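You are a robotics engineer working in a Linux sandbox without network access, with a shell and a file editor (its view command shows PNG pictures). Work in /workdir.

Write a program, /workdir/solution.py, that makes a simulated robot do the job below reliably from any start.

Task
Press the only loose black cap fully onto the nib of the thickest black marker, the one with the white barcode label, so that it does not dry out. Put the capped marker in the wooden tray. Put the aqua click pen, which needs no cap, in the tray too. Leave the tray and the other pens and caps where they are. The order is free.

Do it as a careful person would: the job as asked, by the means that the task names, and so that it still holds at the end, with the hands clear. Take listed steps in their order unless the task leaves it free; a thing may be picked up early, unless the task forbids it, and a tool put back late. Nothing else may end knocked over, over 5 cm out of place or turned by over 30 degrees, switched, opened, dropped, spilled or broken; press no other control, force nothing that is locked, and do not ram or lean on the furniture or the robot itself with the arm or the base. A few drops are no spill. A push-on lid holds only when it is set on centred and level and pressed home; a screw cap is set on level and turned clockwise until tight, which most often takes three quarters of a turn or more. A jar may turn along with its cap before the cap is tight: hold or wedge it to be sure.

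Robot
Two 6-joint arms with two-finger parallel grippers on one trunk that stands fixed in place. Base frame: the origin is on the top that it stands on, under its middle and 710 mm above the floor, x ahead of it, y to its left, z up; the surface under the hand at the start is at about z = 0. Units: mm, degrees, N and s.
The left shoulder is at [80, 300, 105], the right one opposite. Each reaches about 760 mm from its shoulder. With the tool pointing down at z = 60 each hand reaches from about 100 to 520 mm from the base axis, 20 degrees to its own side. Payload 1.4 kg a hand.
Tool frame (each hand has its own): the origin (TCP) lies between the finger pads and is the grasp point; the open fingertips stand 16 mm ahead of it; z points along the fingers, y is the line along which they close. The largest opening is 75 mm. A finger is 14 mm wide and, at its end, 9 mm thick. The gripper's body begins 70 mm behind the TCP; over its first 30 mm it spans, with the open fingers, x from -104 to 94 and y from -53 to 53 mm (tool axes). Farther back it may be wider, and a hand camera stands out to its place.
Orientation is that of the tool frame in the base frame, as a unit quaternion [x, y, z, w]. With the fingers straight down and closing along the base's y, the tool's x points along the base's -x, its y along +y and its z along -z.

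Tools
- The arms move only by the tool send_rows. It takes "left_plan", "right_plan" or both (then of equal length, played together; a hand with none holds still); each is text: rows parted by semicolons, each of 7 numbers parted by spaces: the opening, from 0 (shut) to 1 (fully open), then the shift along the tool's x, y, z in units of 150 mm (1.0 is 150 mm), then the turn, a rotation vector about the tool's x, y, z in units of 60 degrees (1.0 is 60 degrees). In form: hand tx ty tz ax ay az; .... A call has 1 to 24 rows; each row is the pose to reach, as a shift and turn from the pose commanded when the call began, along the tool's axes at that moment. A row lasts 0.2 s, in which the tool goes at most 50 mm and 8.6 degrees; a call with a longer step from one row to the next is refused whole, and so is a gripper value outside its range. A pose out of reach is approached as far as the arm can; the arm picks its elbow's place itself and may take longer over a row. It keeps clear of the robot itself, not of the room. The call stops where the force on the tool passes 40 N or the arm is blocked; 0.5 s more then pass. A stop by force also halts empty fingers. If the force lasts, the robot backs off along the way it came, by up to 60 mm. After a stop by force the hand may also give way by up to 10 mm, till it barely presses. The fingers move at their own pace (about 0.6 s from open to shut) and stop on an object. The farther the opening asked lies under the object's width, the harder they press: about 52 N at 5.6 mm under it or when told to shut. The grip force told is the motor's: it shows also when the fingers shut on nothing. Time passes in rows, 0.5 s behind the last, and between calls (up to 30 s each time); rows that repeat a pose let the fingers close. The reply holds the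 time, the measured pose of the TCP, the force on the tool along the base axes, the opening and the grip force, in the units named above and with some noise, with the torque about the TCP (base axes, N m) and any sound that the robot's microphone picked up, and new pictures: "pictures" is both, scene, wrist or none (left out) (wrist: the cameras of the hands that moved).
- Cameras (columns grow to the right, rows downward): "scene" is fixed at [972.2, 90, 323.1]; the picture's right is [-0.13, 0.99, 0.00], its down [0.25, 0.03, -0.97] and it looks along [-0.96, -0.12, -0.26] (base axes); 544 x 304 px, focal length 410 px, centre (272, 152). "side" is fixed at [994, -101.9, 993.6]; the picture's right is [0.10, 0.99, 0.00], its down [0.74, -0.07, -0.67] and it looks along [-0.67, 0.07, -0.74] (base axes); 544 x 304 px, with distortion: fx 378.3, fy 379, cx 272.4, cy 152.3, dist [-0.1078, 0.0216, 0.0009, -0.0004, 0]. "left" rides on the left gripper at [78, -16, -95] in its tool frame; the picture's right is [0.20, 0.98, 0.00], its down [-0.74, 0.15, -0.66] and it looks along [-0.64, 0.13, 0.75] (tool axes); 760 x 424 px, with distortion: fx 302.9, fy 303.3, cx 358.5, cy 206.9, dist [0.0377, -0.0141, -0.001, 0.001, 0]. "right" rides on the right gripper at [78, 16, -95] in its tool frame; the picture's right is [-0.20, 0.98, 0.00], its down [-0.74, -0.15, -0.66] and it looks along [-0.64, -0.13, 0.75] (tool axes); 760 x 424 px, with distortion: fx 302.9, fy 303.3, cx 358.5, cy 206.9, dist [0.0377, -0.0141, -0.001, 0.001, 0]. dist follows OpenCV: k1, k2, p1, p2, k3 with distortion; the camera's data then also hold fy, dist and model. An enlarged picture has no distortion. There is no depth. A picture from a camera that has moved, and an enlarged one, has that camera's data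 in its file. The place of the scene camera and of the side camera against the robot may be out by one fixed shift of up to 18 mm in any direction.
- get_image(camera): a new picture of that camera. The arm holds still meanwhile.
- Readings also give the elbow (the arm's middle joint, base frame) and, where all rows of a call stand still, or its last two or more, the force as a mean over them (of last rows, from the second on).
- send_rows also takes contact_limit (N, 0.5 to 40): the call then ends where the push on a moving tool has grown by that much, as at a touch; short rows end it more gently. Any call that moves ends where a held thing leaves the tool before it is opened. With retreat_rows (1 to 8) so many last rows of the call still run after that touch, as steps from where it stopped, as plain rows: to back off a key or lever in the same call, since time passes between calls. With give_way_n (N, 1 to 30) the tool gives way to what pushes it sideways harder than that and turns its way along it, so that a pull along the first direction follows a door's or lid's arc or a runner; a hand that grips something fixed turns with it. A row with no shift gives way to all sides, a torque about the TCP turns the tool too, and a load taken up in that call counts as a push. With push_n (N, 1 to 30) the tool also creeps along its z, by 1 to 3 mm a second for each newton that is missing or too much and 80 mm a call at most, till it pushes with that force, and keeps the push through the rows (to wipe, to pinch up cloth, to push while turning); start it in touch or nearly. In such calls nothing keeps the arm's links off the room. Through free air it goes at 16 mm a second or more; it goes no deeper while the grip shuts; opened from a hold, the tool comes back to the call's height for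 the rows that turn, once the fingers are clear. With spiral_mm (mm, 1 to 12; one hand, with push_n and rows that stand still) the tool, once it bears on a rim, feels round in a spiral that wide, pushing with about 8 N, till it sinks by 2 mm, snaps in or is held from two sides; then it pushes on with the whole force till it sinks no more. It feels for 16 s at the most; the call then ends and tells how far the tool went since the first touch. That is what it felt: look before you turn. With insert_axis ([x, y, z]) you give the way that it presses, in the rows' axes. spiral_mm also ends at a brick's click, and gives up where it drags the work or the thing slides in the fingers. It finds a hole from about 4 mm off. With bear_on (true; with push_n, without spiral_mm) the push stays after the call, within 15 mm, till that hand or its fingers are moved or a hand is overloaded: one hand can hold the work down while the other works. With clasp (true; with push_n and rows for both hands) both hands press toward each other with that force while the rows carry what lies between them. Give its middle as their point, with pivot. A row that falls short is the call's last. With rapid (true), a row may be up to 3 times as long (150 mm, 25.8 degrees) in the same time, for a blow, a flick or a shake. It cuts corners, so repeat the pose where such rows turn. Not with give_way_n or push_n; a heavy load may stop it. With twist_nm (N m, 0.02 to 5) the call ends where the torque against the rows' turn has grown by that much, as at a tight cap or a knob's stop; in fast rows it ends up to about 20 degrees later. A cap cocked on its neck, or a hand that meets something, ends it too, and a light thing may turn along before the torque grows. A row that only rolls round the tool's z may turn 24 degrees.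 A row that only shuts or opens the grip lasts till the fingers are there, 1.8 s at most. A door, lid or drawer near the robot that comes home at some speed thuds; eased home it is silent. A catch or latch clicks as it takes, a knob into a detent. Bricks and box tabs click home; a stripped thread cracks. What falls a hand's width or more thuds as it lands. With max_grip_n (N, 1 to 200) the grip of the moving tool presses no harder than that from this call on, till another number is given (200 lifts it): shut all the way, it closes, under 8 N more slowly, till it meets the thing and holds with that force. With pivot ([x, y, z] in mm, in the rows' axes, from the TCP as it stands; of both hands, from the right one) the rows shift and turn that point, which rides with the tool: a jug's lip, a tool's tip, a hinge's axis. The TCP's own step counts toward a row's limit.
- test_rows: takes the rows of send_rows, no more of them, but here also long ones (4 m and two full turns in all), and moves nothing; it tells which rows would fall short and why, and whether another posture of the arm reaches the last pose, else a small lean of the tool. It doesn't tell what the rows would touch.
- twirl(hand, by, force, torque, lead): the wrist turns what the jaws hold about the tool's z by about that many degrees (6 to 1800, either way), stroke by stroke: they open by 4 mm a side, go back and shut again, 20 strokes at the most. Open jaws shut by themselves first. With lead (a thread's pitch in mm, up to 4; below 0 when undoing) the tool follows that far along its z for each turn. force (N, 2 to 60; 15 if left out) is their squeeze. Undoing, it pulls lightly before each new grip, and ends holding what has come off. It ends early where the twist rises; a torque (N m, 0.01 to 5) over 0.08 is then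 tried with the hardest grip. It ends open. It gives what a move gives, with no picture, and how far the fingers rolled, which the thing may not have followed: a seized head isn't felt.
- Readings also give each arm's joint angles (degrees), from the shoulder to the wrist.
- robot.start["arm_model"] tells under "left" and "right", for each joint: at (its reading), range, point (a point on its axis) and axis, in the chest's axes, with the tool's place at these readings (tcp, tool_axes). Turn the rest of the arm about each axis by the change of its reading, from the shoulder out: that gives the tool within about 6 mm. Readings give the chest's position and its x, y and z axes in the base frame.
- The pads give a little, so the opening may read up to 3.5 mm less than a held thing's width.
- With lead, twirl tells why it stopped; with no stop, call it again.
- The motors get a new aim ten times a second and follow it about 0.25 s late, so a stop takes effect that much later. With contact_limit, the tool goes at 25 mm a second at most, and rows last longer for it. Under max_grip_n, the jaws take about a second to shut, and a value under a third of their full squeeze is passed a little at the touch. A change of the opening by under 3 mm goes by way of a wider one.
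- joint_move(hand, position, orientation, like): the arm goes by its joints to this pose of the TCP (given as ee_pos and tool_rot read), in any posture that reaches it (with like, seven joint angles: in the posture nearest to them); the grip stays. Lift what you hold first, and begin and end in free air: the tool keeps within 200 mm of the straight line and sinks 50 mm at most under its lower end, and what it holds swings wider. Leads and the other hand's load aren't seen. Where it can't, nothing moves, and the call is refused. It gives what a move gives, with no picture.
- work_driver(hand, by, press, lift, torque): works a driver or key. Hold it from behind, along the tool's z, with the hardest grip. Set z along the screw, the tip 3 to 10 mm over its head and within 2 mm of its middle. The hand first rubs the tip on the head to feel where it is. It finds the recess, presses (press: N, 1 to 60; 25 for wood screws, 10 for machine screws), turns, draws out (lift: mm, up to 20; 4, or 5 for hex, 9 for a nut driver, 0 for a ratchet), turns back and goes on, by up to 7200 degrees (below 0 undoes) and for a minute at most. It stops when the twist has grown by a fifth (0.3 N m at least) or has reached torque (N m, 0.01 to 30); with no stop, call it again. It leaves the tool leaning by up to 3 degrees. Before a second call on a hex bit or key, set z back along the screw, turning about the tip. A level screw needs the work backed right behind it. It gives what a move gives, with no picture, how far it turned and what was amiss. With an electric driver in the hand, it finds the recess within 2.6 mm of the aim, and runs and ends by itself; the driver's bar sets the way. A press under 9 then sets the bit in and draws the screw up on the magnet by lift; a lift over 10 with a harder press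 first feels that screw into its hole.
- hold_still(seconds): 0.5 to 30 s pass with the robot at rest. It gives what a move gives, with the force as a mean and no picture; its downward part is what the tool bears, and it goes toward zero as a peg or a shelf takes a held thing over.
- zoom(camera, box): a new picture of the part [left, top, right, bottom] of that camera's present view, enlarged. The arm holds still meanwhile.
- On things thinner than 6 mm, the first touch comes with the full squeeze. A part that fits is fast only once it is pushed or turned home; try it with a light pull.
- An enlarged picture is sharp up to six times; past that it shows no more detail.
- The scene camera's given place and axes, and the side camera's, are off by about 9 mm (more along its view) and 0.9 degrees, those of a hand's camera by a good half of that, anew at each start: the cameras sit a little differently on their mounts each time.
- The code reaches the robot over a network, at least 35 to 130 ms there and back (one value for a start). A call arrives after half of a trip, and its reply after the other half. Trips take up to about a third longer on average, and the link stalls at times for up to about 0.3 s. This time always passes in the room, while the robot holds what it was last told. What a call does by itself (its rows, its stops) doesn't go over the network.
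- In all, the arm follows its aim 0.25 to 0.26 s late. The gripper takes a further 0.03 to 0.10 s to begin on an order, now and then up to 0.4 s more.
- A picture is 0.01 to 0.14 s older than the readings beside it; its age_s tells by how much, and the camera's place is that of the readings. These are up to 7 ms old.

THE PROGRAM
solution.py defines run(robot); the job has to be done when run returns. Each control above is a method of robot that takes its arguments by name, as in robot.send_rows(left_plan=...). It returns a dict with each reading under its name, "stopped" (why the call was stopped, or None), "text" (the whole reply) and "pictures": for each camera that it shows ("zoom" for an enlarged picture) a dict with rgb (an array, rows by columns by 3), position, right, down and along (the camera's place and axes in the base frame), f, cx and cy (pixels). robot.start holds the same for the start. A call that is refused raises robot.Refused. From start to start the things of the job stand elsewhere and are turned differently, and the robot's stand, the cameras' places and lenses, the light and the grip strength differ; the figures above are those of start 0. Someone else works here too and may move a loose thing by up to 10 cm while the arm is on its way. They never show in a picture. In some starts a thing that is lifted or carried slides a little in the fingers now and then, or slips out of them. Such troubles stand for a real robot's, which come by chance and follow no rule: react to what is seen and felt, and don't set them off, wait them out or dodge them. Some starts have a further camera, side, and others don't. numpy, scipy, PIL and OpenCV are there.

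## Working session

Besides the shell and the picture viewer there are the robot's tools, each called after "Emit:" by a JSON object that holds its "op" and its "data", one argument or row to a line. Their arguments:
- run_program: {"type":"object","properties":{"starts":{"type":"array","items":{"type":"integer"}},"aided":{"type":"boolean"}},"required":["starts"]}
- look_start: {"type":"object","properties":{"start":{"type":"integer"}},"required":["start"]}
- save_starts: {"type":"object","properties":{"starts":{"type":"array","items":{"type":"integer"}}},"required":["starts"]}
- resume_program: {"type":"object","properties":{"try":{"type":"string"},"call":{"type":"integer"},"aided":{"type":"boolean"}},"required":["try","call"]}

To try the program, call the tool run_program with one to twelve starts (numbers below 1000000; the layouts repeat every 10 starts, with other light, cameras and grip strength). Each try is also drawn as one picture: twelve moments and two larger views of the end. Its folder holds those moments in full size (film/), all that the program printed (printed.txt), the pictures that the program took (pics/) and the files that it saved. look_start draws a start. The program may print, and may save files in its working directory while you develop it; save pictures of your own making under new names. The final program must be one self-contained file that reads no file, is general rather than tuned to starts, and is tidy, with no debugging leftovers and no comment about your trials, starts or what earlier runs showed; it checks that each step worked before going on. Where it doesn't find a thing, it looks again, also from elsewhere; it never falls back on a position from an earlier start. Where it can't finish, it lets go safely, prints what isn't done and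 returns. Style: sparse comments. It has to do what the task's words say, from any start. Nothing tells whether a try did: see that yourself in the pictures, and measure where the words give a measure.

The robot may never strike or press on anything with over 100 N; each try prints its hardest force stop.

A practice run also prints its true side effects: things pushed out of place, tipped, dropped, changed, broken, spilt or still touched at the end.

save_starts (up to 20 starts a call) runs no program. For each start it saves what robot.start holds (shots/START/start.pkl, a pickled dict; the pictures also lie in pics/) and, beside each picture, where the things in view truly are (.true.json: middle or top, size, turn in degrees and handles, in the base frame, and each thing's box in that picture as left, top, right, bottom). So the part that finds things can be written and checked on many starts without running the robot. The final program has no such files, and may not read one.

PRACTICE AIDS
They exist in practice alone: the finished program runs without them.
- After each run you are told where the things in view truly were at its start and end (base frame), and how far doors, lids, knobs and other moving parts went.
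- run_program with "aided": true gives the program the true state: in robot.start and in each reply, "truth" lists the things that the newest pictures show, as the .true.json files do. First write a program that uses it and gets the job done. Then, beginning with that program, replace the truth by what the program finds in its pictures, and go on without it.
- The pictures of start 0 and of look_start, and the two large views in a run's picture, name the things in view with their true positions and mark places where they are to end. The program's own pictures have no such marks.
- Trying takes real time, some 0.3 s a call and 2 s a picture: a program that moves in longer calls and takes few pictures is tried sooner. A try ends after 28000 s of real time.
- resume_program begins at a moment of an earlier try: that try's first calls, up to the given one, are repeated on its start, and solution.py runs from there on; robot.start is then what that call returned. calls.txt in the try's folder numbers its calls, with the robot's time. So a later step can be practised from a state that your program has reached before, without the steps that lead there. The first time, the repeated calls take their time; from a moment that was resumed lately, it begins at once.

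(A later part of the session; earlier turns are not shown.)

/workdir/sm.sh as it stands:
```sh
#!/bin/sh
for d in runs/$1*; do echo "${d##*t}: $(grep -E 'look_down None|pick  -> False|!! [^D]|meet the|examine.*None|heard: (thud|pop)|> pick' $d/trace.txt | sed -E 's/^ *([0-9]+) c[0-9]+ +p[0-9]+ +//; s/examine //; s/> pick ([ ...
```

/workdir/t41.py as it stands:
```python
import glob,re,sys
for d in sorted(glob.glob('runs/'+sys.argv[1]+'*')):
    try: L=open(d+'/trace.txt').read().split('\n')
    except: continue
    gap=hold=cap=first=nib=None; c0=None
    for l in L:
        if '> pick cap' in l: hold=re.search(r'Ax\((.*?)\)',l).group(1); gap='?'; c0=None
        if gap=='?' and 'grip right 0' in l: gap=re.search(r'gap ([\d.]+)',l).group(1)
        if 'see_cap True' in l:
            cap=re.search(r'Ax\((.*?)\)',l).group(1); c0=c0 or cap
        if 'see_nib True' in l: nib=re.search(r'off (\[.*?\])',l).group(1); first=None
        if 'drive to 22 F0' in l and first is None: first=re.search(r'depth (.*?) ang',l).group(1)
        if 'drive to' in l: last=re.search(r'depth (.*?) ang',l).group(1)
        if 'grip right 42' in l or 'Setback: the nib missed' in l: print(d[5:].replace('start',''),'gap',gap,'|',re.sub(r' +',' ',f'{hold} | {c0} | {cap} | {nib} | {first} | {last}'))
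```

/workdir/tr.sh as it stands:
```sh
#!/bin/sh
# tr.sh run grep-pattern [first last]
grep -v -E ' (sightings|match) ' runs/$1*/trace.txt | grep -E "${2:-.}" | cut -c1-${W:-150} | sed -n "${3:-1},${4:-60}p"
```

Emit:
{"op": "run_program", "data": {
  "starts": [62,64,65,66,67,68,69,70,72,74,75,103]
}}

```text
start 62: the program ran to its end; ended at 316 s after 194 calls; force stops 0; side effects: none; picture: runs/035_start62/film.png
truly, at the start (base frame, mm): thick black marker middle [180.0, 169.0, 8.0], turned -180.0 degrees; wooden pen tray middle [260.0, -250.0, 12.0], turned -73.0 degrees; aqua click pen middle [460.0, 64.0, 5.0], turned -160.0 degrees; black brush pen middle [373.0, 284.0, 5.0], turned -98.0 degrees; black double marker middle [367.0, 272.0, 5.0], turned -99.0 degrees; pen holder middle [477.0, 376.0, 51.0], turned -83.0 degrees; peach gel pen middle [346.0, 265.0, 5.0], turned -99.0 degrees; black sign pen middle [357.0, 239.0, 5.0], turned -99.0 degrees; grey twin-tip pen middle [337.0, 256.0, 4.0], turned -100.0 degrees; olive gel pen middle [333.0, 329.0, 4.0], turned -94.0 degrees; long double marker cap middle [302.0, 283.0, 6.0], turned 81.0 degrees; grey rollerball pen middle [334.0, 365.0, 5.0], turned -92.0 degrees; phone stand middle [452.0, -423.0, 37.0], turned -114.0 degrees; white gel pen cap middle [340.0, 156.0, 4.0], turned -90.0 degrees; frosted gel pen middle [300.0, 181.0, 4.0], turned -97.0 degrees; charcoal pencil guard middle [369.0, 143.0, 4.0], turned -88.0 degrees
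truly, at the end (base frame, mm): thick black marker middle [230.0, -249.0, 14.0], turned -163.0 degrees; wooden pen tray middle [254.0, -252.0, 12.0], turned -73.0 degrees; aqua click pen middle [265.0, -250.0, 10.0], turned -163.0 degrees; thick marker cap middle [244.0, -295.0, 14.0], turned -163.0 degrees; long double marker cap middle [302.0, 283.0, 6.0], turned 81.0 degrees; grey twin-tip pen middle [337.0, 256.0, 4.0], turned -100.0 degrees; peach gel pen middle [346.0, 265.0, 5.0], turned -99.0 degrees; black sign pen middle [357.0, 239.0, 5.0], turned -99.0 degrees; black double marker middle [367.0, 272.0, 5.0], turned -99.0 degrees; pen button middle [250.0, -197.0, 9.0], slid to -0.0 (shut 0.0, open 5.0); olive gel pen middle [333.0, 329.0, 4.0], turned -94.0 degrees; black brush pen middle [373.0, 284.0, 5.0], turned -98.0 degrees; frosted gel pen middle [300.0, 181.0, 4.0], turned -97.0 degrees; white gel pen middle [286.0, 156.0, 4.0], turned -90.0 degrees; grey rollerball pen middle [334.0, 365.0, 5.0], turned -92.0 degrees; white gel pen cap middle [340.0, 156.0, 4.0], turned -90.0 degrees
truly, parts that move: broad pen nib turns from 0 (shut) to 2 (open) degrees: 0 at the start, 0 to 0 on the way, 0 at the end; pen button slides from 0 (shut) to 5 (open) mm: -0 at the start, -0 to -0 on the way, -0 at the end; pen tip slides from 0 (shut) to 4 (open) mm: 0 at the start, 0 to 0 on the way, 0 at the end
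Done: the capped marker and the aqua pen lie in the tray.

start 64: the program ran to its end; ended at 271 s after 167 calls; force stops 0; side effects: none; picture: runs/035_start64/film.png
truly, at the start (base frame, mm): thick black marker middle [180.0, 119.0, 8.0], turned -180.0 degrees; wooden pen tray middle [256.0, -290.0, 12.0], turned 112.0 degrees; aqua click pen middle [460.0, 14.0, 5.0], turned -160.0 degrees; pen holder middle [477.0, 326.0, 51.0], turned -83.0 degrees; black brush pen middle [373.0, 234.0, 5.0], turned -98.0 degrees; grey rollerball pen middle [334.0, 315.0, 5.0], turned -92.0 degrees; olive gel pen middle [333.0, 279.0, 4.0], turned -94.0 degrees; black double marker middle [367.0, 222.0, 5.0], turned -99.0 degrees; peach gel pen middle [346.0, 215.0, 5.0], turned -99.0 degrees; grey twin-tip pen middle [337.0, 206.0, 4.0], turned -100.0 degrees; long double marker cap middle [302.0, 233.0, 6.0], turned 81.0 degrees; black sign pen middle [357.0, 189.0, 5.0], turned -99.0 degrees; phone stand middle [452.0, -473.0, 37.0], turned -114.0 degrees; frosted gel pen middle [300.0, 131.0, 4.0], turned -97.0 degrees; white gel pen cap middle [340.0, 106.0, 4.0], turned -90.0 degrees; charcoal pencil guard middle [369.0, 93.0, 4.0], turned -88.0 degrees
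truly, at the end (base frame, mm): thick black marker middle [236.0, -299.0, 13.0], turned -158.0 degrees; wooden pen tray middle [251.0, -292.0, 12.0], turned 112.0 degrees; aqua click pen middle [261.0, -288.0, 10.0], turned 22.0 degrees; long double marker cap middle [302.0, 233.0, 6.0], turned 81.0 degrees; olive gel pen middle [333.0, 279.0, 4.0], turned -94.0 degrees; pen button middle [283.0, -339.0, 9.0], slid to -0.0 (shut 0.0, open 5.0); grey rollerball pen middle [334.0, 315.0, 5.0], turned -92.0 degrees; thick marker cap middle [254.0, -344.0, 14.0], turned -157.0 degrees; peach gel pen middle [346.0, 215.0, 5.0], turned -99.0 degrees; grey twin-tip pen middle [337.0, 206.0, 4.0], turned -100.0 degrees; black double marker middle [367.0, 222.0, 5.0], turned -99.0 degrees; black brush pen middle [373.0, 234.0, 5.0], turned -98.0 degrees; black sign pen middle [357.0, 189.0, 5.0], turned -99.0 degrees; frosted gel pen middle [300.0, 131.0, 4.0], turned -97.0 degrees; white gel pen middle [286.0, 106.0, 4.0], turned -90.0 degrees; pen holder middle [477.0, 326.0, 51.0], turned -83.0 degrees
truly, parts that move: broad pen nib turns from 0 (shut) to 2 (open) degrees: 0 at the start, 0 to 0 on the way, 0 at the end; left table drawer slides from 0 (shut) to 280 (open) mm: 0 at the start, 0 to 0 on the way, 0 at the end; pen button slides from 0 (shut) to 5 (open) mm: -0 at the start, -0 to -0 on the way, -0 at the end
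Done: the capped marker and the aqua pen lie in the tray.

start 65: the program ran to its end; ended at 299 s after 195 calls; force stops 0; side effects: none; picture: runs/035_start65/film.png
truly, at the start (base frame, mm): thick black marker middle [180.0, 169.0, 8.0], turned -180.0 degrees; wooden pen tray middle [368.0, -218.0, 12.0], turned 110.0 degrees; aqua click pen middle [460.0, 64.0, 5.0], turned -160.0 degrees; black brush pen middle [373.0, 284.0, 5.0], turned -98.0 degrees; black double marker middle [367.0, 272.0, 5.0], turned -99.0 degrees; pen holder middle [477.0, 376.0, 51.0], turned -83.0 degrees; peach gel pen middle [346.0, 265.0, 5.0], turned -99.0 degrees; black sign pen middle [357.0, 239.0, 5.0], turned -99.0 degrees; grey twin-tip pen middle [337.0, 256.0, 4.0], turned -100.0 degrees; olive gel pen middle [333.0, 329.0, 4.0], turned -94.0 degrees; grey rollerball pen middle [334.0, 365.0, 5.0], turned -92.0 degrees; phone stand middle [452.0, -423.0, 37.0], turned -114.0 degrees; frosted gel pen middle [300.0, 181.0, 4.0], turned -97.0 degrees; charcoal pencil guard middle [369.0, 143.0, 4.0], turned -88.0 degrees; long red twin marker cap middle [362.0, 134.0, 5.0], turned -88.0 degrees; long grey twin marker cap middle [363.0, 127.0, 12.0], turned -88.0 degrees
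truly, at the end (base frame, mm): thick black marker middle [352.0, -228.0, 13.0], turned -160.0 degrees; wooden pen tray middle [368.0, -218.0, 12.0], turned 110.0 degrees; aqua click pen middle [386.0, -214.0, 10.0], turned -160.0 degrees; grey twin-tip pen middle [337.0, 256.0, 4.0], turned -100.0 degrees; peach gel pen middle [346.0, 265.0, 5.0], turned -99.0 degrees; black sign pen middle [357.0, 239.0, 5.0], turned -99.0 degrees; thick marker cap middle [369.0, -273.0, 14.0], turned 19.0 degrees; black double marker middle [367.0, 272.0, 5.0], turned -99.0 degrees; olive gel pen middle [333.0, 329.0, 4.0], turned -94.0 degrees; black brush pen middle [373.0, 284.0, 5.0], turned -98.0 degrees; frosted gel pen middle [300.0, 181.0, 4.0], turned -97.0 degrees; grey rollerball pen middle [334.0, 365.0, 5.0], turned -92.0 degrees; white gel pen middle [286.0, 156.0, 4.0], turned -90.0 degrees; black charcoal pencil middle [308.0, 141.0, 4.0], turned -88.0 degrees; pen button middle [367.0, -161.0, 9.0], slid to -0.0 (shut 0.0, open 5.0); grey twin marker middle [324.0, 126.0, 11.0], turned -88.0 degrees
truly, parts that move: broad pen nib turns from 0 (shut) to 2 (open) degrees: 0 at the start, 0 to 0 on the way, 0 at the end; pen button slides from 0 (shut) to 5 (open) mm: -0 at the start, -0 to -0 on the way, -0 at the end; pen tip slides from 0 (shut) to 4 (open) mm: 0 at the start, 0 to 0 on the way, 0 at the end
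Done: the capped marker and the aqua pen lie in the tray.

start 66: the program ran to its end; ended at 299 s after 189 calls; force stops 0; side effects: none; picture: runs/035_start66/film.png
truly, at the start (base frame, mm): thick black marker middle [180.0, 169.0, 8.0], turned -180.0 degrees; wooden pen tray middle [391.0, -208.0, 12.0], turned 14.0 degrees; aqua click pen middle [460.0, 64.0, 5.0], turned -160.0 degrees; black brush pen middle [373.0, 284.0, 5.0], turned -98.0 degrees; black double marker middle [367.0, 272.0, 5.0], turned -99.0 degrees; pen holder middle [477.0, 376.0, 51.0], turned -83.0 degrees; peach gel pen middle [346.0, 265.0, 5.0], turned -99.0 degrees; black sign pen middle [357.0, 239.0, 5.0], turned -99.0 degrees; grey twin-tip pen middle [337.0, 256.0, 4.0], turned -100.0 degrees; olive gel pen middle [333.0, 329.0, 4.0], turned -94.0 degrees; long double marker cap middle [302.0, 283.0, 6.0], turned 81.0 degrees; grey rollerball pen middle [334.0, 365.0, 5.0], turned -92.0 degrees; phone stand middle [452.0, -423.0, 37.0], turned -114.0 degrees; frosted gel pen middle [300.0, 181.0, 4.0], turned -97.0 degrees; long red twin marker cap middle [362.0, 134.0, 5.0], turned -88.0 degrees; long grey twin marker cap middle [363.0, 127.0, 12.0], turned -88.0 degrees
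truly, at the end (base frame, mm): thick black marker middle [386.0, -194.0, 14.0], turned 103.0 degrees; wooden pen tray middle [391.0, -208.0, 12.0], turned 13.0 degrees; aqua click pen middle [391.0, -227.0, 10.0], turned 103.0 degrees; long double marker cap middle [302.0, 283.0, 6.0], turned 81.0 degrees; grey twin-tip pen middle [337.0, 256.0, 4.0], turned -100.0 degrees; peach gel pen middle [346.0, 265.0, 5.0], turned -99.0 degrees; thick marker cap middle [339.0, -205.0, 14.0], turned -77.0 degrees; black sign pen middle [357.0, 239.0, 5.0], turned -99.0 degrees; black double marker middle [367.0, 272.0, 5.0], turned -99.0 degrees; olive gel pen middle [333.0, 329.0, 4.0], turned -94.0 degrees; black brush pen middle [373.0, 284.0, 5.0], turned -98.0 degrees; frosted gel pen middle [300.0, 181.0, 4.0], turned -97.0 degrees; grey rollerball pen middle [334.0, 365.0, 5.0], turned -92.0 degrees; white gel pen middle [286.0, 156.0, 4.0], turned -90.0 degrees; black charcoal pencil middle [308.0, 141.0, 4.0], turned -88.0 degrees; grey twin marker middle [324.0, 126.0, 11.0], turned -88.0 degrees
truly, parts that move: broad pen nib turns from 0 (shut) to 2 (open) degrees: 0 at the start, 0 to 0 on the way, 0 at the end; pen button slides from 0 (shut) to 5 (open) mm: -0 at the start, -0 to -0 on the way, -0 at the end; pen tip slides from 0 (shut) to 4 (open) mm: 0 at the start, 0 to 0 on the way, 0 at the end
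Done: the capped marker and the aqua pen lie in the tray.

start 67: the program ran to its end; ended at 297 s after 191 calls; force stops 0; side effects: none; picture: runs/035_start67/film.png
truly, at the start (base frame, mm): thick black marker middle [180.0, 169.0, 8.0], turned -180.0 degrees; wooden pen tray middle [293.0, -252.0, 12.0], turned -123.0 degrees; aqua click pen middle [460.0, 64.0, 5.0], turned -160.0 degrees; black brush pen middle [373.0, 284.0, 5.0], turned -98.0 degrees; black double marker middle [367.0, 272.0, 5.0], turned -99.0 degrees; pen holder middle [477.0, 376.0, 51.0], turned -83.0 degrees; peach gel pen middle [346.0, 265.0, 5.0], turned -99.0 degrees; black sign pen middle [357.0, 239.0, 5.0], turned -99.0 degrees; grey twin-tip pen middle [337.0, 256.0, 4.0], turned -100.0 degrees; olive gel pen middle [333.0, 329.0, 4.0], turned -94.0 degrees; long double marker cap middle [302.0, 283.0, 6.0], turned 81.0 degrees; grey rollerball pen middle [334.0, 365.0, 5.0], turned -92.0 degrees; phone stand middle [452.0, -423.0, 37.0], turned -114.0 degrees; white gel pen cap middle [340.0, 156.0, 4.0], turned -90.0 degrees; frosted gel pen middle [300.0, 181.0, 4.0], turned -97.0 degrees; charcoal pencil guard middle [369.0, 143.0, 4.0], turned -88.0 degrees
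truly, at the end (base frame, mm): thick black marker middle [277.0, -243.0, 13.0], turned -32.0 degrees; wooden pen tray middle [293.0, -252.0, 12.0], turned -123.0 degrees; aqua click pen middle [308.0, -263.0, 10.0], turned 148.0 degrees; long double marker cap middle [302.0, 283.0, 6.0], turned 81.0 degrees; grey twin-tip pen middle [337.0, 256.0, 4.0], turned -100.0 degrees; thick marker cap middle [303.0, -201.0, 14.0], turned -32.0 degrees; peach gel pen middle [346.0, 265.0, 5.0], turned -99.0 degrees; pen button middle [338.0, -216.0, 9.0], slid to -0.0 (shut 0.0, open 5.0); black sign pen middle [357.0, 239.0, 5.0], turned -99.0 degrees; black double marker middle [367.0, 272.0, 5.0], turned -99.0 degrees; olive gel pen middle [333.0, 329.0, 4.0], turned -94.0 degrees; black brush pen middle [373.0, 284.0, 5.0], turned -98.0 degrees; frosted gel pen middle [300.0, 181.0, 4.0], turned -97.0 degrees; grey rollerball pen middle [334.0, 365.0, 5.0], turned -92.0 degrees; white gel pen middle [286.0, 156.0, 4.0], turned -90.0 degrees; white gel pen cap middle [340.0, 156.0, 4.0], turned -90.0 degrees
truly, parts that move: broad pen nib turns from 0 (shut) to 2 (open) degrees: 0 at the start, 0 to 0 on the way, 0 at the end; pen button slides from 0 (shut) to 5 (open) mm: -0 at the start, -0 to -0 on the way, -0 at the end; pen tip slides from 0 (shut) to 4 (open) mm: 0 at the start, 0 to 0 on the way, 0 at the end
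Done: the capped marker and the aqua pen lie in the tray.

start 68: the program ran to its end; ended at 312 s after 191 calls; force stops 0; side effects: none; picture: runs/035_start68/film.png
truly, at the start (base frame, mm): thick black marker middle [180.0, 169.0, 8.0], turned -180.0 degrees; wooden pen tray middle [425.0, -163.0, 12.0], turned -156.0 degrees; aqua click pen middle [460.0, 64.0, 5.0], turned -160.0 degrees; black brush pen middle [373.0, 284.0, 5.0], turned -98.0 degrees; black double marker middle [367.0, 272.0, 5.0], turned -99.0 degrees; peach gel pen middle [346.0, 265.0, 5.0], turned -99.0 degrees; pen holder middle [477.0, 376.0, 51.0], turned -83.0 degrees; black sign pen middle [357.0, 239.0, 5.0], turned -99.0 degrees; grey twin-tip pen middle [337.0, 256.0, 4.0], turned -100.0 degrees; olive gel pen middle [333.0, 329.0, 4.0], turned -94.0 degrees; long double marker cap middle [302.0, 283.0, 6.0], turned 81.0 degrees; grey rollerball pen middle [334.0, 365.0, 5.0], turned -92.0 degrees; phone stand middle [452.0, -423.0, 37.0], turned -114.0 degrees; charcoal pencil guard middle [369.0, 143.0, 4.0], turned -88.0 degrees; frosted gel pen middle [300.0, 181.0, 4.0], turned -97.0 degrees; long red twin marker cap middle [362.0, 134.0, 5.0], turned -88.0 degrees
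truly, at the end (base frame, mm): thick black marker middle [417.0, -148.0, 14.0], turned 113.0 degrees; wooden pen tray middle [425.0, -163.0, 12.0], turned -157.0 degrees; aqua click pen middle [429.0, -182.0, 10.0], turned 113.0 degrees; long double marker cap middle [302.0, 283.0, 6.0], turned 81.0 degrees; grey twin-tip pen middle [337.0, 256.0, 4.0], turned -100.0 degrees; peach gel pen middle [346.0, 265.0, 5.0], turned -99.0 degrees; black sign pen middle [357.0, 239.0, 5.0], turned -99.0 degrees; black double marker middle [367.0, 272.0, 5.0], turned -99.0 degrees; olive gel pen middle [333.0, 329.0, 4.0], turned -94.0 degrees; black brush pen middle [373.0, 284.0, 5.0], turned -98.0 degrees; frosted gel pen middle [300.0, 181.0, 4.0], turned -97.0 degrees; grey rollerball pen middle [334.0, 365.0, 5.0], turned -92.0 degrees; white gel pen middle [286.0, 156.0, 4.0], turned -90.0 degrees; thick marker cap middle [372.0, -167.0, 14.0], turned -67.0 degrees; black charcoal pencil middle [308.0, 141.0, 4.0], turned -88.0 degrees; grey twin marker middle [324.0, 126.0, 11.0], turned -88.0 degrees
truly, parts that move: broad pen nib turns from 0 (shut) to 2 (open) degrees: 0 at the start, 0 to 0 on the way, 0 at the end; pen button slides from 0 (shut) to 5 (open) mm: -0 at the start, -0 to -0 on the way, -0 at the end; pen tip slides from 0 (shut) to 4 (open) mm: 0 at the start, 0 to 0 on the way, 0 at the end
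Done: the capped marker and the aqua pen lie in the tray.

start 69: the program ran to its end; ended at 643 s after 302 calls; force stops 0; side effects: none; picture: runs/035_start69/film.png
truly, at the start (base frame, mm): thick black marker middle [180.0, 169.0, 8.0], turned -180.0 degrees; wooden pen tray middle [428.0, -146.0, 12.0], turned -10.0 degrees; aqua click pen middle [460.0, 64.0, 5.0], turned -160.0 degrees; black brush pen middle [373.0, 284.0, 5.0], turned -98.0 degrees; black double marker middle [367.0, 272.0, 5.0], turned -99.0 degrees; pen holder middle [477.0, 376.0, 51.0], turned -83.0 degrees; peach gel pen middle [346.0, 265.0, 5.0], turned -99.0 degrees; black sign pen middle [357.0, 239.0, 5.0], turned -99.0 degrees; grey twin-tip pen middle [337.0, 256.0, 4.0], turned -100.0 degrees; olive gel pen middle [333.0, 329.0, 4.0], turned -94.0 degrees; long double marker cap middle [302.0, 283.0, 6.0], turned 81.0 degrees; grey rollerball pen middle [334.0, 365.0, 5.0], turned -92.0 degrees; phone stand middle [452.0, -423.0, 37.0], turned -114.0 degrees; frosted gel pen middle [300.0, 181.0, 4.0], turned -97.0 degrees; long red twin marker cap middle [362.0, 134.0, 5.0], turned -88.0 degrees; long grey twin marker cap middle [363.0, 127.0, 12.0], turned -88.0 degrees
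truly, at the end (base frame, mm): thick black marker middle [65.0, -242.0, 9.0], turned 71.0 degrees; wooden pen tray middle [428.0, -146.0, 12.0], turned -10.0 degrees; aqua click pen middle [460.0, 64.0, 5.0], turned -160.0 degrees; long double marker cap middle [302.0, 283.0, 6.0], turned 81.0 degrees; grey twin-tip pen middle [337.0, 256.0, 4.0], turned -100.0 degrees; peach gel pen middle [346.0, 265.0, 5.0], turned -99.0 degrees; black sign pen middle [357.0, 239.0, 5.0], turned -99.0 degrees; black double marker middle [367.0, 272.0, 5.0], turned -99.0 degrees; olive gel pen middle [333.0, 329.0, 4.0], turned -94.0 degrees; black brush pen middle [373.0, 284.0, 5.0], turned -98.0 degrees; frosted gel pen middle [300.0, 181.0, 4.0], turned -97.0 degrees; grey rollerball pen middle [334.0, 365.0, 5.0], turned -92.0 degrees; white gel pen middle [286.0, 156.0, 4.0], turned -90.0 degrees; black charcoal pencil middle [308.0, 141.0, 4.0], turned -88.0 degrees; grey twin marker middle [324.0, 126.0, 11.0], turned -88.0 degrees; red twin marker middle [323.0, 132.0, 5.0], turned -88.0 degrees
truly, parts that move: broad pen nib turns from 0 (shut) to 2 (open) degrees: 0 at the start, 0 to 0 on the way, 0 at the end
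Setback: the marker slipped from the left hand
Setback: the marker lies out of reach
Setback: the marker lies out of reach
Setback: the marker lies out of reach
Setback: the marker lies out of reach
Setback: the marker lies out of reach
Setback: the marker lies out of reach
Setback: the marker lies out of reach
Setback: the marker lies out of reach
Setback: the marker lies out of reach
Setback: the marker lies out of reach
Setback: the marker lies out of reach
Setback: the marker lies out of reach
Setback: the marker lies out of reach
Not done: the marker is not capped; the capped marker is not in the tray; the aqua pen is not in the tray

start 70: the program ran to its end; ended at 329 s after 195 calls; force stops 0; side effects: none; picture: runs/035_start70/film.png
truly, at the start (base frame, mm): thick black marker middle [180.0, 169.0, 8.0], turned -180.0 degrees; wooden pen tray middle [220.0, -214.0, 12.0], turned 99.0 degrees; aqua click pen middle [460.0, 64.0, 5.0], turned -160.0 degrees; black brush pen middle [373.0, 284.0, 5.0], turned -98.0 degrees; black double marker middle [367.0, 272.0, 5.0], turned -99.0 degrees; pen holder middle [477.0, 376.0, 51.0], turned -83.0 degrees; peach gel pen middle [346.0, 265.0, 5.0], turned -99.0 degrees; black sign pen middle [357.0, 239.0, 5.0], turned -99.0 degrees; grey twin-tip pen middle [337.0, 256.0, 4.0], turned -100.0 degrees; olive gel pen middle [333.0, 329.0, 4.0], turned -94.0 degrees; long double marker cap middle [302.0, 283.0, 6.0], turned 81.0 degrees; grey rollerball pen middle [334.0, 365.0, 5.0], turned -92.0 degrees; phone stand middle [452.0, -423.0, 37.0], turned -114.0 degrees; white gel pen cap middle [340.0, 156.0, 4.0], turned -90.0 degrees; frosted gel pen middle [300.0, 181.0,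 4.0], turned -97.0 degrees; charcoal pencil guard middle [369.0, 143.0, 4.0], turned -88.0 degrees
truly, at the end (base frame, mm): thick black marker middle [202.0, -220.0, 13.0], turned -171.0 degrees; wooden pen tray middle [220.0, -214.0, 12.0], turned 99.0 degrees; aqua click pen middle [238.0, -211.0, 10.0], turned 10.0 degrees; long double marker cap middle [302.0, 283.0, 6.0], turned 81.0 degrees; broad pen nib middle [276.0, 266.0, 4.0], turned to 0.0 degrees (shut 0.0, open 2.0); pen button middle [247.0, -266.0, 9.0], slid to -0.0 (shut 0.0, open 5.0); grey twin-tip pen middle [337.0, 256.0, 4.0], turned -100.0 degrees; peach gel pen middle [346.0, 265.0, 5.0], turned -99.0 degrees; black sign pen middle [357.0, 239.0, 5.0], turned -99.0 degrees; black double marker middle [367.0, 272.0, 5.0], turned -99.0 degrees; thick marker cap middle [210.0, -268.0, 14.0], turned -169.0 degrees; olive gel pen middle [333.0, 329.0, 4.0], turned -94.0 degrees; black brush pen middle [373.0, 284.0, 5.0], turned -98.0 degrees; frosted gel pen middle [300.0, 181.0, 4.0], turned -97.0 degrees; grey rollerball pen middle [334.0, 365.0, 5.0], turned -92.0 degrees; white gel pen middle [286.0, 156.0, 4.0], turned -90.0 degrees
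truly, parts that move: left table drawer slides from 0 (shut) to 280 (open) mm: 0 at the start, 0 to 0 on the way, 0 at the end; broad pen nib turns from 0 (shut) to 2 (open) degrees: 0 at the start, 0 to 0 on the way, 0 at the end; pen tip slides from 0 (shut) to 4 (open) mm: 0 at the start, 0 to 0 on the way, 0 at the end; pen button slides from 0 (shut) to 5 (open) mm: -0 at the start, -0 to -0 on the way, -0 at the end
Done: the capped marker and the aqua pen lie in the tray.

start 72: the program ran to its end; ended at 305 s after 192 calls; force stops 0; side effects: none; picture: runs/035_start72/film.png
truly, at the start (base frame, mm): thick black marker middle [180.0, 169.0, 8.0], turned -180.0 degrees; wooden pen tray middle [260.0, -250.0, 12.0], turned -73.0 degrees; aqua click pen middle [460.0, 64.0, 5.0], turned -160.0 degrees; black brush pen middle [373.0, 284.0, 5.0], turned -98.0 degrees; black double marker middle [367.0, 272.0, 5.0], turned -99.0 degrees; pen holder middle [477.0, 376.0, 51.0], turned -83.0 degrees; peach gel pen middle [346.0, 265.0, 5.0], turned -99.0 degrees; black sign pen middle [357.0, 239.0, 5.0], turned -99.0 degrees; grey twin-tip pen middle [337.0, 256.0, 4.0], turned -100.0 degrees; olive gel pen middle [333.0, 329.0, 4.0], turned -94.0 degrees; grey rollerball pen middle [334.0, 365.0, 5.0], turned -92.0 degrees; phone stand middle [452.0, -423.0, 37.0], turned -114.0 degrees; frosted gel pen middle [300.0, 181.0, 4.0], turned -97.0 degrees; charcoal pencil guard middle [369.0, 143.0, 4.0], turned -88.0 degrees; long red twin marker cap middle [362.0, 134.0, 5.0], turned -88.0 degrees; long grey twin marker cap middle [363.0, 127.0, 12.0], turned -88.0 degrees
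truly, at the end (base frame, mm): thick black marker middle [240.0, -259.0, 13.0], turned -163.0 degrees; wooden pen tray middle [255.0, -252.0, 12.0], turned -73.0 degrees; aqua click pen middle [269.0, -246.0, 10.0], turned 17.0 degrees; pen button middle [285.0, -300.0, 9.0], slid to -0.0 (shut 0.0, open 5.0); thick marker cap middle [254.0, -305.0, 14.0], turned -162.0 degrees; grey twin-tip pen middle [337.0, 256.0, 4.0], turned -100.0 degrees; peach gel pen middle [346.0, 265.0, 5.0], turned -99.0 degrees; black sign pen middle [357.0, 239.0, 5.0], turned -99.0 degrees; black double marker middle [367.0, 272.0, 5.0], turned -99.0 degrees; olive gel pen middle [333.0, 329.0, 4.0], turned -94.0 degrees; black brush pen middle [373.0, 284.0, 5.0], turned -98.0 degrees; frosted gel pen middle [300.0, 181.0, 4.0], turned -97.0 degrees; grey rollerball pen middle [334.0, 365.0, 5.0], turned -92.0 degrees; white gel pen middle [286.0, 156.0, 4.0], turned -90.0 degrees; black charcoal pencil middle [308.0, 141.0, 4.0], turned -88.0 degrees; grey twin marker middle [324.0, 126.0, 11.0], turned -88.0 degrees
truly, parts that move: broad pen nib turns from 0 (shut) to 2 (open) degrees: 0 at the start, 0 to 0 on the way, 0 at the end; pen button slides from 0 (shut) to 5 (open) mm: -0 at the start, -0 to -0 on the way, -0 at the end; pen tip slides from 0 (shut) to 4 (open) mm: 0 at the start, 0 to 0 on the way, 0 at the end
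Done: the capped marker and the aqua pen lie in the tray.

start 74: the program ran to its end; ended at 292 s after 173 calls; force stops 0; side effects: none; picture: runs/035_start74/film.png
truly, at the start (base frame, mm): thick black marker middle [180.0, 119.0, 8.0], turned -180.0 degrees; wooden pen tray middle [256.0, -290.0, 12.0], turned 112.0 degrees; aqua click pen middle [460.0, 14.0, 5.0], turned -160.0 degrees; pen holder middle [477.0, 326.0, 51.0], turned -83.0 degrees; black brush pen middle [373.0, 234.0, 5.0], turned -98.0 degrees; grey rollerball pen middle [334.0, 315.0, 5.0], turned -92.0 degrees; olive gel pen middle [333.0, 279.0, 4.0], turned -94.0 degrees; black double marker middle [367.0, 222.0, 5.0], turned -99.0 degrees; peach gel pen middle [346.0, 215.0, 5.0], turned -99.0 degrees; grey twin-tip pen middle [337.0, 206.0, 4.0], turned -100.0 degrees; long double marker cap middle [302.0, 233.0, 6.0], turned 81.0 degrees; black sign pen middle [357.0, 189.0, 5.0], turned -99.0 degrees; phone stand middle [452.0, -473.0, 37.0], turned -114.0 degrees; frosted gel pen middle [300.0, 131.0, 4.0], turned -97.0 degrees; white gel pen cap middle [340.0, 106.0, 4.0], turned -90.0 degrees; charcoal pencil guard middle [369.0, 93.0, 4.0], turned -88.0 degrees
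truly, at the end (base frame, mm): thick black marker middle [217.0, -301.0, 13.0], turned 28.0 degrees; wooden pen tray middle [250.0, -291.0, 12.0], turned 112.0 degrees; aqua click pen middle [265.0, -288.0, 10.0], turned 22.0 degrees; long double marker cap middle [302.0, 233.0, 6.0], turned 81.0 degrees; olive gel pen middle [333.0, 279.0, 4.0], turned -94.0 degrees; grey rollerball pen middle [334.0, 315.0, 5.0], turned -92.0 degrees; pen button middle [286.0, -340.0, 9.0], slid to -0.0 (shut 0.0, open 5.0); peach gel pen middle [346.0, 215.0, 5.0], turned -99.0 degrees; grey twin-tip pen middle [337.0, 206.0, 4.0], turned -100.0 degrees; thick marker cap middle [240.0, -345.0, 13.0], turned -152.0 degrees; black double marker middle [367.0, 222.0, 5.0], turned -99.0 degrees; black brush pen middle [373.0, 234.0, 5.0], turned -98.0 degrees; black sign pen middle [357.0, 189.0, 5.0], turned -99.0 degrees; frosted gel pen middle [300.0, 131.0, 4.0], turned -97.0 degrees; white gel pen middle [286.0, 106.0, 4.0], turned -90.0 degrees; pen holder middle [477.0, 326.0, 51.0], turned -83.0 degrees
truly, parts that move: broad pen nib turns from 0 (shut) to 2 (open) degrees: 0 at the start, 0 to 0 on the way, 0 at the end; left table drawer slides from 0 (shut) to 280 (open) mm: 0 at the start, 0 to 0 on the way, 0 at the end; pen button slides from 0 (shut) to 5 (open) mm: -0 at the start, -0 to -0 on the way, -0 at the end
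Done: the capped marker and the aqua pen lie in the tray.

start 75: the program ran to its end; ended at 317 s after 193 calls; force stops 0; side effects: none; picture: runs/035_start75/film.png
truly, at the start (base frame, mm): thick black marker middle [180.0, 169.0, 8.0], turned -180.0 degrees; wooden pen tray middle [368.0, -218.0, 12.0], turned 110.0 degrees; aqua click pen middle [460.0, 64.0, 5.0], turned -160.0 degrees; black brush pen middle [373.0, 284.0, 5.0], turned -98.0 degrees; black double marker middle [367.0, 272.0, 5.0], turned -99.0 degrees; pen holder middle [477.0, 376.0, 51.0], turned -83.0 degrees; peach gel pen middle [346.0, 265.0, 5.0], turned -99.0 degrees; black sign pen middle [357.0, 239.0, 5.0], turned -99.0 degrees; grey twin-tip pen middle [337.0, 256.0, 4.0], turned -100.0 degrees; olive gel pen middle [333.0, 329.0, 4.0], turned -94.0 degrees; long double marker cap middle [302.0, 283.0, 6.0], turned 81.0 degrees; grey rollerball pen middle [334.0, 365.0, 5.0], turned -92.0 degrees; phone stand middle [452.0, -423.0, 37.0], turned -114.0 degrees; frosted gel pen middle [300.0, 181.0, 4.0], turned -97.0 degrees; charcoal pencil guard middle [369.0, 143.0, 4.0], turned -88.0 degrees; long red twin marker cap middle [362.0, 134.0, 5.0], turned -88.0 degrees
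truly, at the end (base frame, mm): thick black marker middle [352.0, -225.0, 13.0], turned -160.0 degrees; wooden pen tray middle [368.0, -218.0, 12.0], turned 110.0 degrees; aqua click pen middle [382.0, -209.0, 11.0], turned 20.0 degrees; long double marker cap middle [302.0, 283.0, 6.0], turned 81.0 degrees; grey twin-tip pen middle [337.0, 256.0, 4.0], turned -100.0 degrees; peach gel pen middle [346.0, 265.0, 5.0], turned -99.0 degrees; black sign pen middle [357.0, 239.0, 5.0], turned -99.0 degrees; thick marker cap middle [369.0, -271.0, 14.0], turned 20.0 degrees; black double marker middle [367.0, 272.0, 5.0], turned -99.0 degrees; olive gel pen middle [333.0, 329.0, 4.0], turned -94.0 degrees; black brush pen middle [373.0, 284.0, 5.0], turned -98.0 degrees; frosted gel pen middle [300.0, 181.0, 4.0], turned -97.0 degrees; grey rollerball pen middle [334.0, 365.0, 5.0], turned -92.0 degrees; pen button middle [401.0, -262.0, 10.0], slid to -0.0 (shut 0.0, open 5.0); white gel pen middle [286.0, 156.0, 4.0], turned -90.0 degrees; black charcoal pencil middle [308.0, 141.0, 4.0], turned -88.0 degrees
truly, parts that move: broad pen nib turns from 0 (shut) to 2 (open) degrees: 0 at the start, 0 to 0 on the way, 0 at the end; pen button slides from 0 (shut) to 5 (open) mm: -0 at the start, -0 to -0 on the way, -0 at the end; pen tip slides from 0 (shut) to 4 (open) mm: 0 at the start, 0 to 0 on the way, 0 at the end
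Done: the capped marker and the aqua pen lie in the tray.

start 103: the program ran to its end; ended at 378 s after 238 calls; force stops 0; side effects: none; picture: runs/035_start103/film.png
truly, at the start (base frame, mm): thick black marker middle [130.0, 169.0, 8.0], turned -180.0 degrees; wooden pen tray middle [387.0, -165.0, 12.0], turned -32.0 degrees; aqua click pen middle [410.0, 64.0, 5.0], turned -160.0 degrees; pen holder middle [427.0, 376.0, 51.0], turned -83.0 degrees; black brush pen middle [323.0, 284.0, 5.0], turned -98.0 degrees; black double marker middle [317.0, 272.0, 5.0], turned -99.0 degrees; phone stand middle [402.0, -423.0, 37.0], turned -114.0 degrees; peach gel pen middle [296.0, 265.0, 5.0], turned -99.0 degrees; black sign pen middle [307.0, 239.0, 5.0], turned -99.0 degrees; grey twin-tip pen middle [287.0, 256.0, 4.0], turned -100.0 degrees; olive gel pen middle [283.0, 329.0, 4.0], turned -94.0 degrees; grey rollerball pen middle [284.0, 365.0, 5.0], turned -92.0 degrees; pen button middle [391.0, 117.0, 4.0], slid to -0.0 (shut 0.0, open 5.0); long red twin marker cap middle [312.0, 134.0, 5.0], turned -88.0 degrees; long grey twin marker cap middle [313.0, 127.0, 12.0], turned -88.0 degrees; frosted gel pen middle [250.0, 181.0, 4.0], turned -97.0 degrees
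truly, at the end (base frame, mm): thick black marker middle [376.0, -195.0, 14.0], turned -123.0 degrees; wooden pen tray middle [387.0, -165.0, 12.0], turned -32.0 degrees; aqua click pen middle [401.0, -152.0, 9.0], turned 58.0 degrees; peach gel pen middle [296.0, 265.0, 5.0], turned -99.0 degrees; black double marker middle [317.0, 272.0, 5.0], turned -99.0 degrees; grey twin-tip pen middle [287.0, 256.0, 4.0], turned -100.0 degrees; black brush pen middle [323.0, 284.0, 5.0], turned -98.0 degrees; black sign pen middle [307.0, 239.0, 5.0], turned -99.0 degrees; olive gel pen middle [283.0, 329.0, 4.0], turned -94.0 degrees; grey rollerball pen middle [284.0, 365.0, 5.0], turned -92.0 degrees; thick marker cap middle [335.0, -169.0, 13.0], turned -123.0 degrees; frosted gel pen middle [250.0, 181.0, 4.0], turned -97.0 degrees; white gel pen middle [236.0, 156.0, 4.0], turned -90.0 degrees; black charcoal pencil middle [258.0, 141.0, 4.0], turned -88.0 degrees; long grey twin marker cap middle [313.0, 127.0, 12.0], turned -88.0 degrees; long red twin marker cap middle [312.0, 134.0, 5.0], turned -88.0 degrees
truly, parts that move: pen button slides from 0 (shut) to 5 (open) mm: -0 at the start, -0 to -0 on the way, -0 at the end; broad pen nib turns from 0 (shut) to 2 (open) degrees: 0 at the start, 0 to 0 on the way, 0 at the end
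Setback: the cap slipped from the right hand
Done: the capped marker and the aqua pen lie in the tray.
```

```bash
cd /workdir && ./sm.sh 035; python3 t41.py 035 | cut -d'|' -f1,4-; W=150 ./tr.sh 035_start69 '' 1 42
```

```text
103: marker:l;MEET;MEET;marker:l;cap:r;!! the cap slipped from the right hand;cap:r;capped:r;aqua:l;gone;MISS;aqua:l;aqua:r;
62: marker:l;cap:r;capped:r;aqua:l;aqua:r;
64: marker:l;cap:r;capped:r;aqua:r;
65: marker:l;cap:r;capped:r;aqua:l;aqua:r;
66: marker:l;cap:r;capped:r;aqua:l;aqua:r;
67: marker:l;cap:r;capped:r;aqua:l;aqua:r;
68: marker:l;cap:r;capped:r;aqua:l;aqua:r;
69: marker:l;cap:r;!! the marker slipped from the left hand;marker None;marker None;marker None;marker None;!! the marker lies out of reach;marker None;!! the marker lies out of reach;!! the marker lies out of reach;marker None;marker None;!! the marker lies out of reach;!! the marker lies out of reach;!! the marker lies out of reach;!! the marker lies out of reach;marker None;!! the marker lies out o
70: marker:l;cap:r;capped:r;aqua:l;aqua:r;
72: marker:l;cap:r;capped:r;aqua:l;aqua:r;
74: marker:l;cap:r;capped:r;aqua:r;
75: marker:l;cap:r;capped:r;aqua:l;aqua:r;
035_103 gap 13.7 | [24 0 5] az180 el2 | [0. 0.2 0.8] | 20.4 off [-0. 0.8 -0.6] | 29.0 off [0. 0.5 0.1]
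035_62 gap 15.6 | [21 0 10] az-180 el-12 | [-0.1 -0.3 0.4] | 19.1 off [-0.3 -0.4 1.2] | 27.7 off [ 0.2 -0.5 -1. ]
035_64 gap 15.9 | [23 0 9] az180 el-14 | [-0.1 -0.3 0.6] | 19.6 off [ 0. -0.6 -0.1] | 27.2 off [ 0.4 1.6 -1.5]
035_65 gap 15.4 | [22 0 11] az-180 el-16 | [-0.1 -0.7 0.4] | 20.4 off [ 0.1 1. -0.5] | 28.1 off [ 0.1 -0.3 -0.2]
035_66 gap 15.0 | [23 0 8] az-179 el-12 | [ 0.1 -0.5 -0.4] | 19.4 off [ 0.1 -0.2 -0.4] | 27.6 off [ 0. -1.2 -0.1]
035_67 gap 15.2 | [25 0 14] az-180 el-16 | [-0.2 0.2 0.8] | 19.6 off [ 0.6 0.8 -2. ] | 28.3 off [ 0.4 0.9 -1.5]
035_68 gap 15.1 | [22 0 8] az-179 el-13 | [ 0.1 -0.6 -0.2] | 20.8 off [-0.2 1. 0.9] | 28.3 off [-0.3 -0.8 1.3]
035_70 gap 15.5 | [21 -1 9] az-179 el-10 | [ 0. -0.2 -0.2] | 17.9 off [-0.1 1.8 0.3] | 28.6 off [-0.1 -1.3 0.5]
035_72 gap 15.4 | [23 0 9] az-180 el-13 | [ 0.1 0.1 -0.5] | 21.2 off [ 0. 0. -0.2] | 26.4 off [ 0.2 -0.4 -0.8]
035_74 gap 15.1 | [21 0 9] az-180 el-15 | [-0.2 -0.8 0.8] | 20.4 off [ 0.5 0.9 -1.7] | 28.8 off [ 0.3 1.5 -1.3]
035_75 gap 15.5 | [22 -1 10] az180 el-15 | [-0. 0.5 0.1] | 20.0 off [-0.1 0.8 0.4] | 28.6 off [ 0.1 -1.2 -0.6]
    0 c0   p0   > survey 
   50 c26  p6   > put_cap_on 0
   50 c26  p6    > find marker [[left [ 1.   0.  -0.2]] [left [ 0.9  0.  -0.4]] [left [ 1.  0. -0.]]]
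   55 c30  p8     examine marker Ax([180 102  14] az86 el0)
   55 c30  p8    find  -> Ax([180 102  14] az86 el0)
   55 c30  p8    > pick marker left Ax([-65   0  22] az0 el-12) 0
   61 c33  p9     look_down Ax([179 104  13] az86 el0)
   63 c35  p10    look_down Ax([178 103  13] az86 el0)
   66 c37  p10     glide True z=19.4 F=[-0.7, 0.0, 1.5]
   66 c37  p10    touch_down -1.6 z=19.4 F=[-0.7, 0.0, 1.5]
   67 c38  p10    grip left 0 gap 15.4 f 59
   68 c39  p10   pick  -> True
   68 c39  p10   > find cap ..
   77 c44  p12    examine cap Ax([216 -56   8] az-177 el0)
   77 c44  p12   find  -> Ax([216 -56   8] az-177 el0)
   77 c44  p12   > pick cap right Ax([20  0 14] az-180 el-15) 0
   81 c47  p13    look_down Ax([217 -55   8] az-177 el0)
   83 c49  p14    look_down Ax([218 -55   8] az-177 el0)
   86 c51  p14     glide True z=17.9 F=[-0.3, 0.8, -0.3]
   86 c51  p14    touch_down 1.0 z=17.9 F=[-0.3, 0.8, -0.3]
   87 c52  p14    grip right 0 gap 15.3 f 59
   88 c53  p14   pick  -> True
   88 c53  p14   capping_line 0 -> [Ax([ 215 -105   72] az160 el0) 45]
   97 c55  p14  !! Setback: the marker slipped from the left hand
   97 c55  p14  > recover the marker slipped from the left hand
   98 c56  p14   grip left 40 gap 39.5 f 0
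   98 c56  p14  > put_cap_on 1
   98 c56  p14   > find marker [[left [ 1.   0.  -0.2]] [left [ 0.9  0.  -0.4]] [left [ 1.  0. -0.]]]
  108 c62  p16    examine marker None
  150 c81  p23    examine marker None
  165 c88  p25    examine marker None
  214 c109 p33    examine marker None
  249 c124 p38    examine marker Ax([ 113 -271   23] az159 el0)
  249 c124 p38   find  -> Ax([ 113 -271   23] az159 el0)
  249 c124 p38  !! Setback: the marker lies out of reach
  249 c124 p38  > recover the marker lies out of reach
  249 c124 p38  > put_cap_on 2
  249 c124 p38   > find marker [[left [ 1.   0.  -0.2]] [left [ 0.9  0.  -0.4]] [left [ 1.  0. -0.]]]
  263 c130 p42    examine marker None
  280 c140 p47    examine marker Ax([ 115 -268   24] az159 el0)
  280 c140 p47   find  -> Ax([ 115 -268   24] az159 el0)
  280 c140 p47  !! Setback: the marker lies out of reach
```

View /workdir/runs/035_start69/film.png

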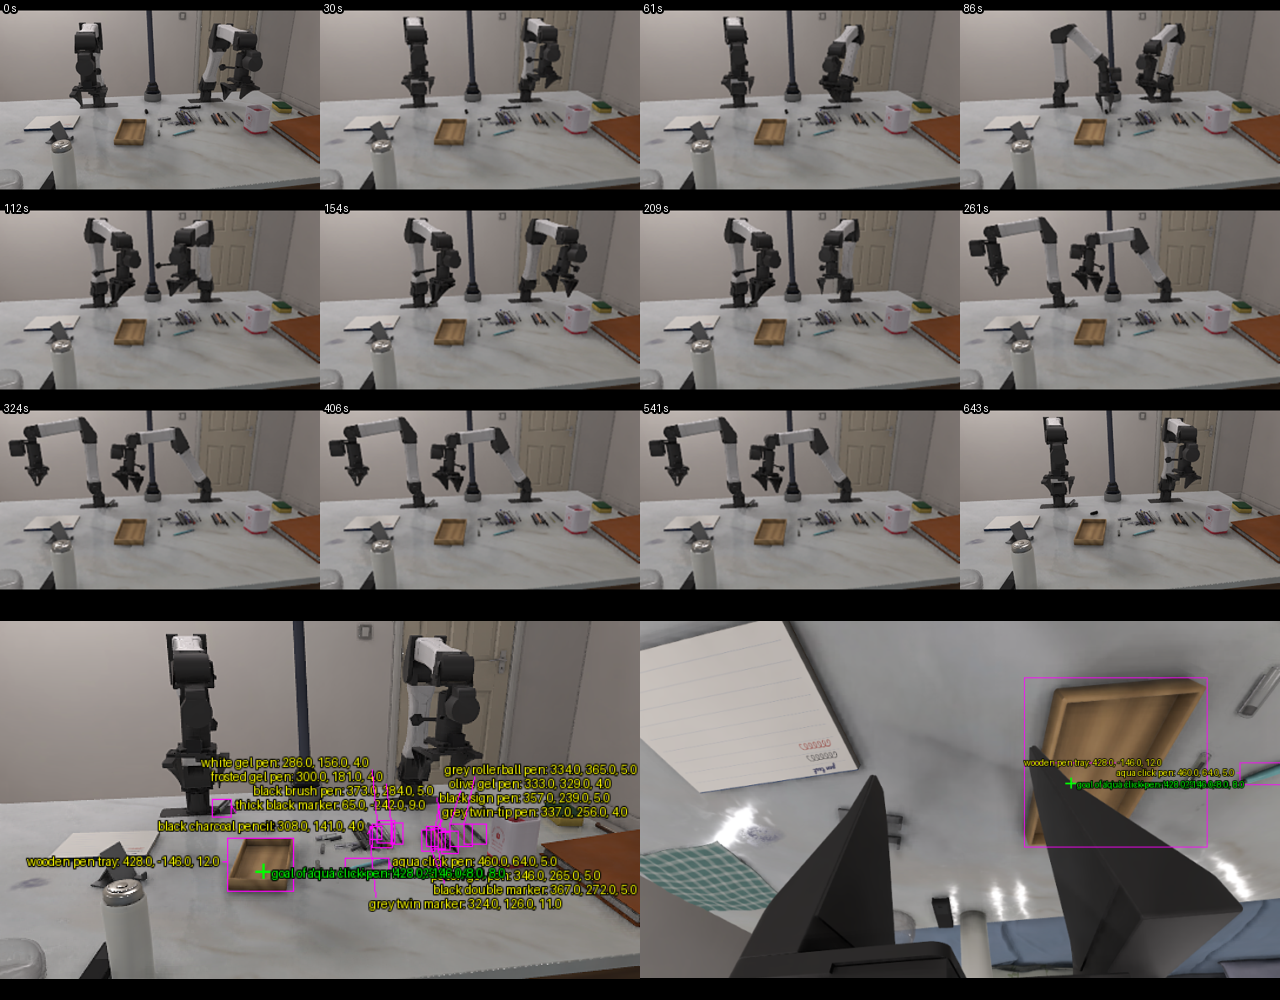

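```bash
cd /workdir && for d in runs/0[1-3]*; do [ -f $d/trace.txt ] || continue; grep -n -E '!! Setback: .*slipped from' $d/trace.txt | while IFS=: read n rest; do th=$(echo "$rest" | sed -E 's/.*Setback: the (.*) slipped.*/\1/'); echo "${d##*/} $th: before: $(head -$n $d/trace.txt | grep -E "capping_line|look_down Ax" | tail -2 | sed -E 's/.*(look_down|capping_line)/\1/' | tr '\n' ' ') :: after $(tail -n +$n $d/trace.txt | grep -E "examine $th Ax" | head -1 | sed -E 's/.*Ax/Ax/')"; done; done | sed 's/  */ /g' | cut -c1-200; sed -n 52,57p runs/035_start69/calls.txt
```

```text
012_start11 marker: before: look_down Ax([179 172 7] az89 el0) capping_line 0 -> Ax([ 380 -120 67] az160 el0) :: after Ax([199 149 5] az100 el0)
012_start12 marker: before: look_down Ax([185 129 7] az91 el0) capping_line 0 -> Ax([200 -45 67] az160 el0) :: after Ax([176 127 5] az90 el0)
012_start16 cap: before: look_down Ax([217 -52 12] az-180 el0) look_down Ax([216 -52 12] az-180 el0) :: after Ax([299 -49 11] az-177 el0)
012_start16 capped marker: before: capping_line 4 -> Ax([215 -90 67] az150 el0) capping_line 5 -> Ax([ 245 -105 67] az170 el0) :: after Ax([ 219 -106 10] az105 el0)
012_start17 marker: before: capping_line 10 -> Ax([215 -90 67] az150 el0) capping_line 11 -> Ax([200 -30 67] az170 el0) :: after 
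012_start19 cap: before: look_down Ax([185 194 5] az86 el0) capping_line 0 -> Ax([ 215 -165 67] az160 el0) :: after 
014_start19 capped marker: before: look_down Ax([ 217 -125 12] az105 el0) look_down Ax([ 217 -125 12] az105 el0) :: after Ax([ 392 -133 14] az-14 el0)
015_start24 aqua pen: before: look_down Ax([478 -39 5] az109 el-0) look_down Ax([479 -38 5] az109 el-0) :: after 
018_start38 cap: before: look_down Ax([220 -52 12] az-180 el0) look_down Ax([218 -52 12] az-179 el0) :: after Ax([248 -53 12] az174 el0)
026_start43 marker: before: look_down Ax([150 179 5] az90 el0) look_down Ax([150 179 9] az90 el0) :: after Ax([ 73 180 19] az88 el0)
028_start42 cap: before: look_down Ax([229 -65 9] az-179 el0) capping_line 0 -> [Ax([ 215 -105 72] az160 el0) 45] :: after Ax([ 200 -110 9] az-152 el0)
028_start50 marker: before: look_down Ax([173 192 11] az89 el0) look_down Ax([173 192 11] az89 el0) :: after Ax([194 152 10] az100 el0)
035_start103 cap: before: look_down Ax([157 -48 10] az177 el0) look_down Ax([157 -49 11] az176 el0) :: after Ax([185 -48 12] az171 el0)
035_start69 marker: before: look_down Ax([218 -55 8] az-177 el0) capping_line 0 -> [Ax([ 215 -105 72] az160 el0) 45] :: after Ax([ 113 -271 23] az159 el0)
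52 87.0 s send_rows
53 88.3 s send_rows
54 91.7 s send_rows
55 97.0 s send_rows
56 98.0 s send_rows
57 99.1 s send_rows
```

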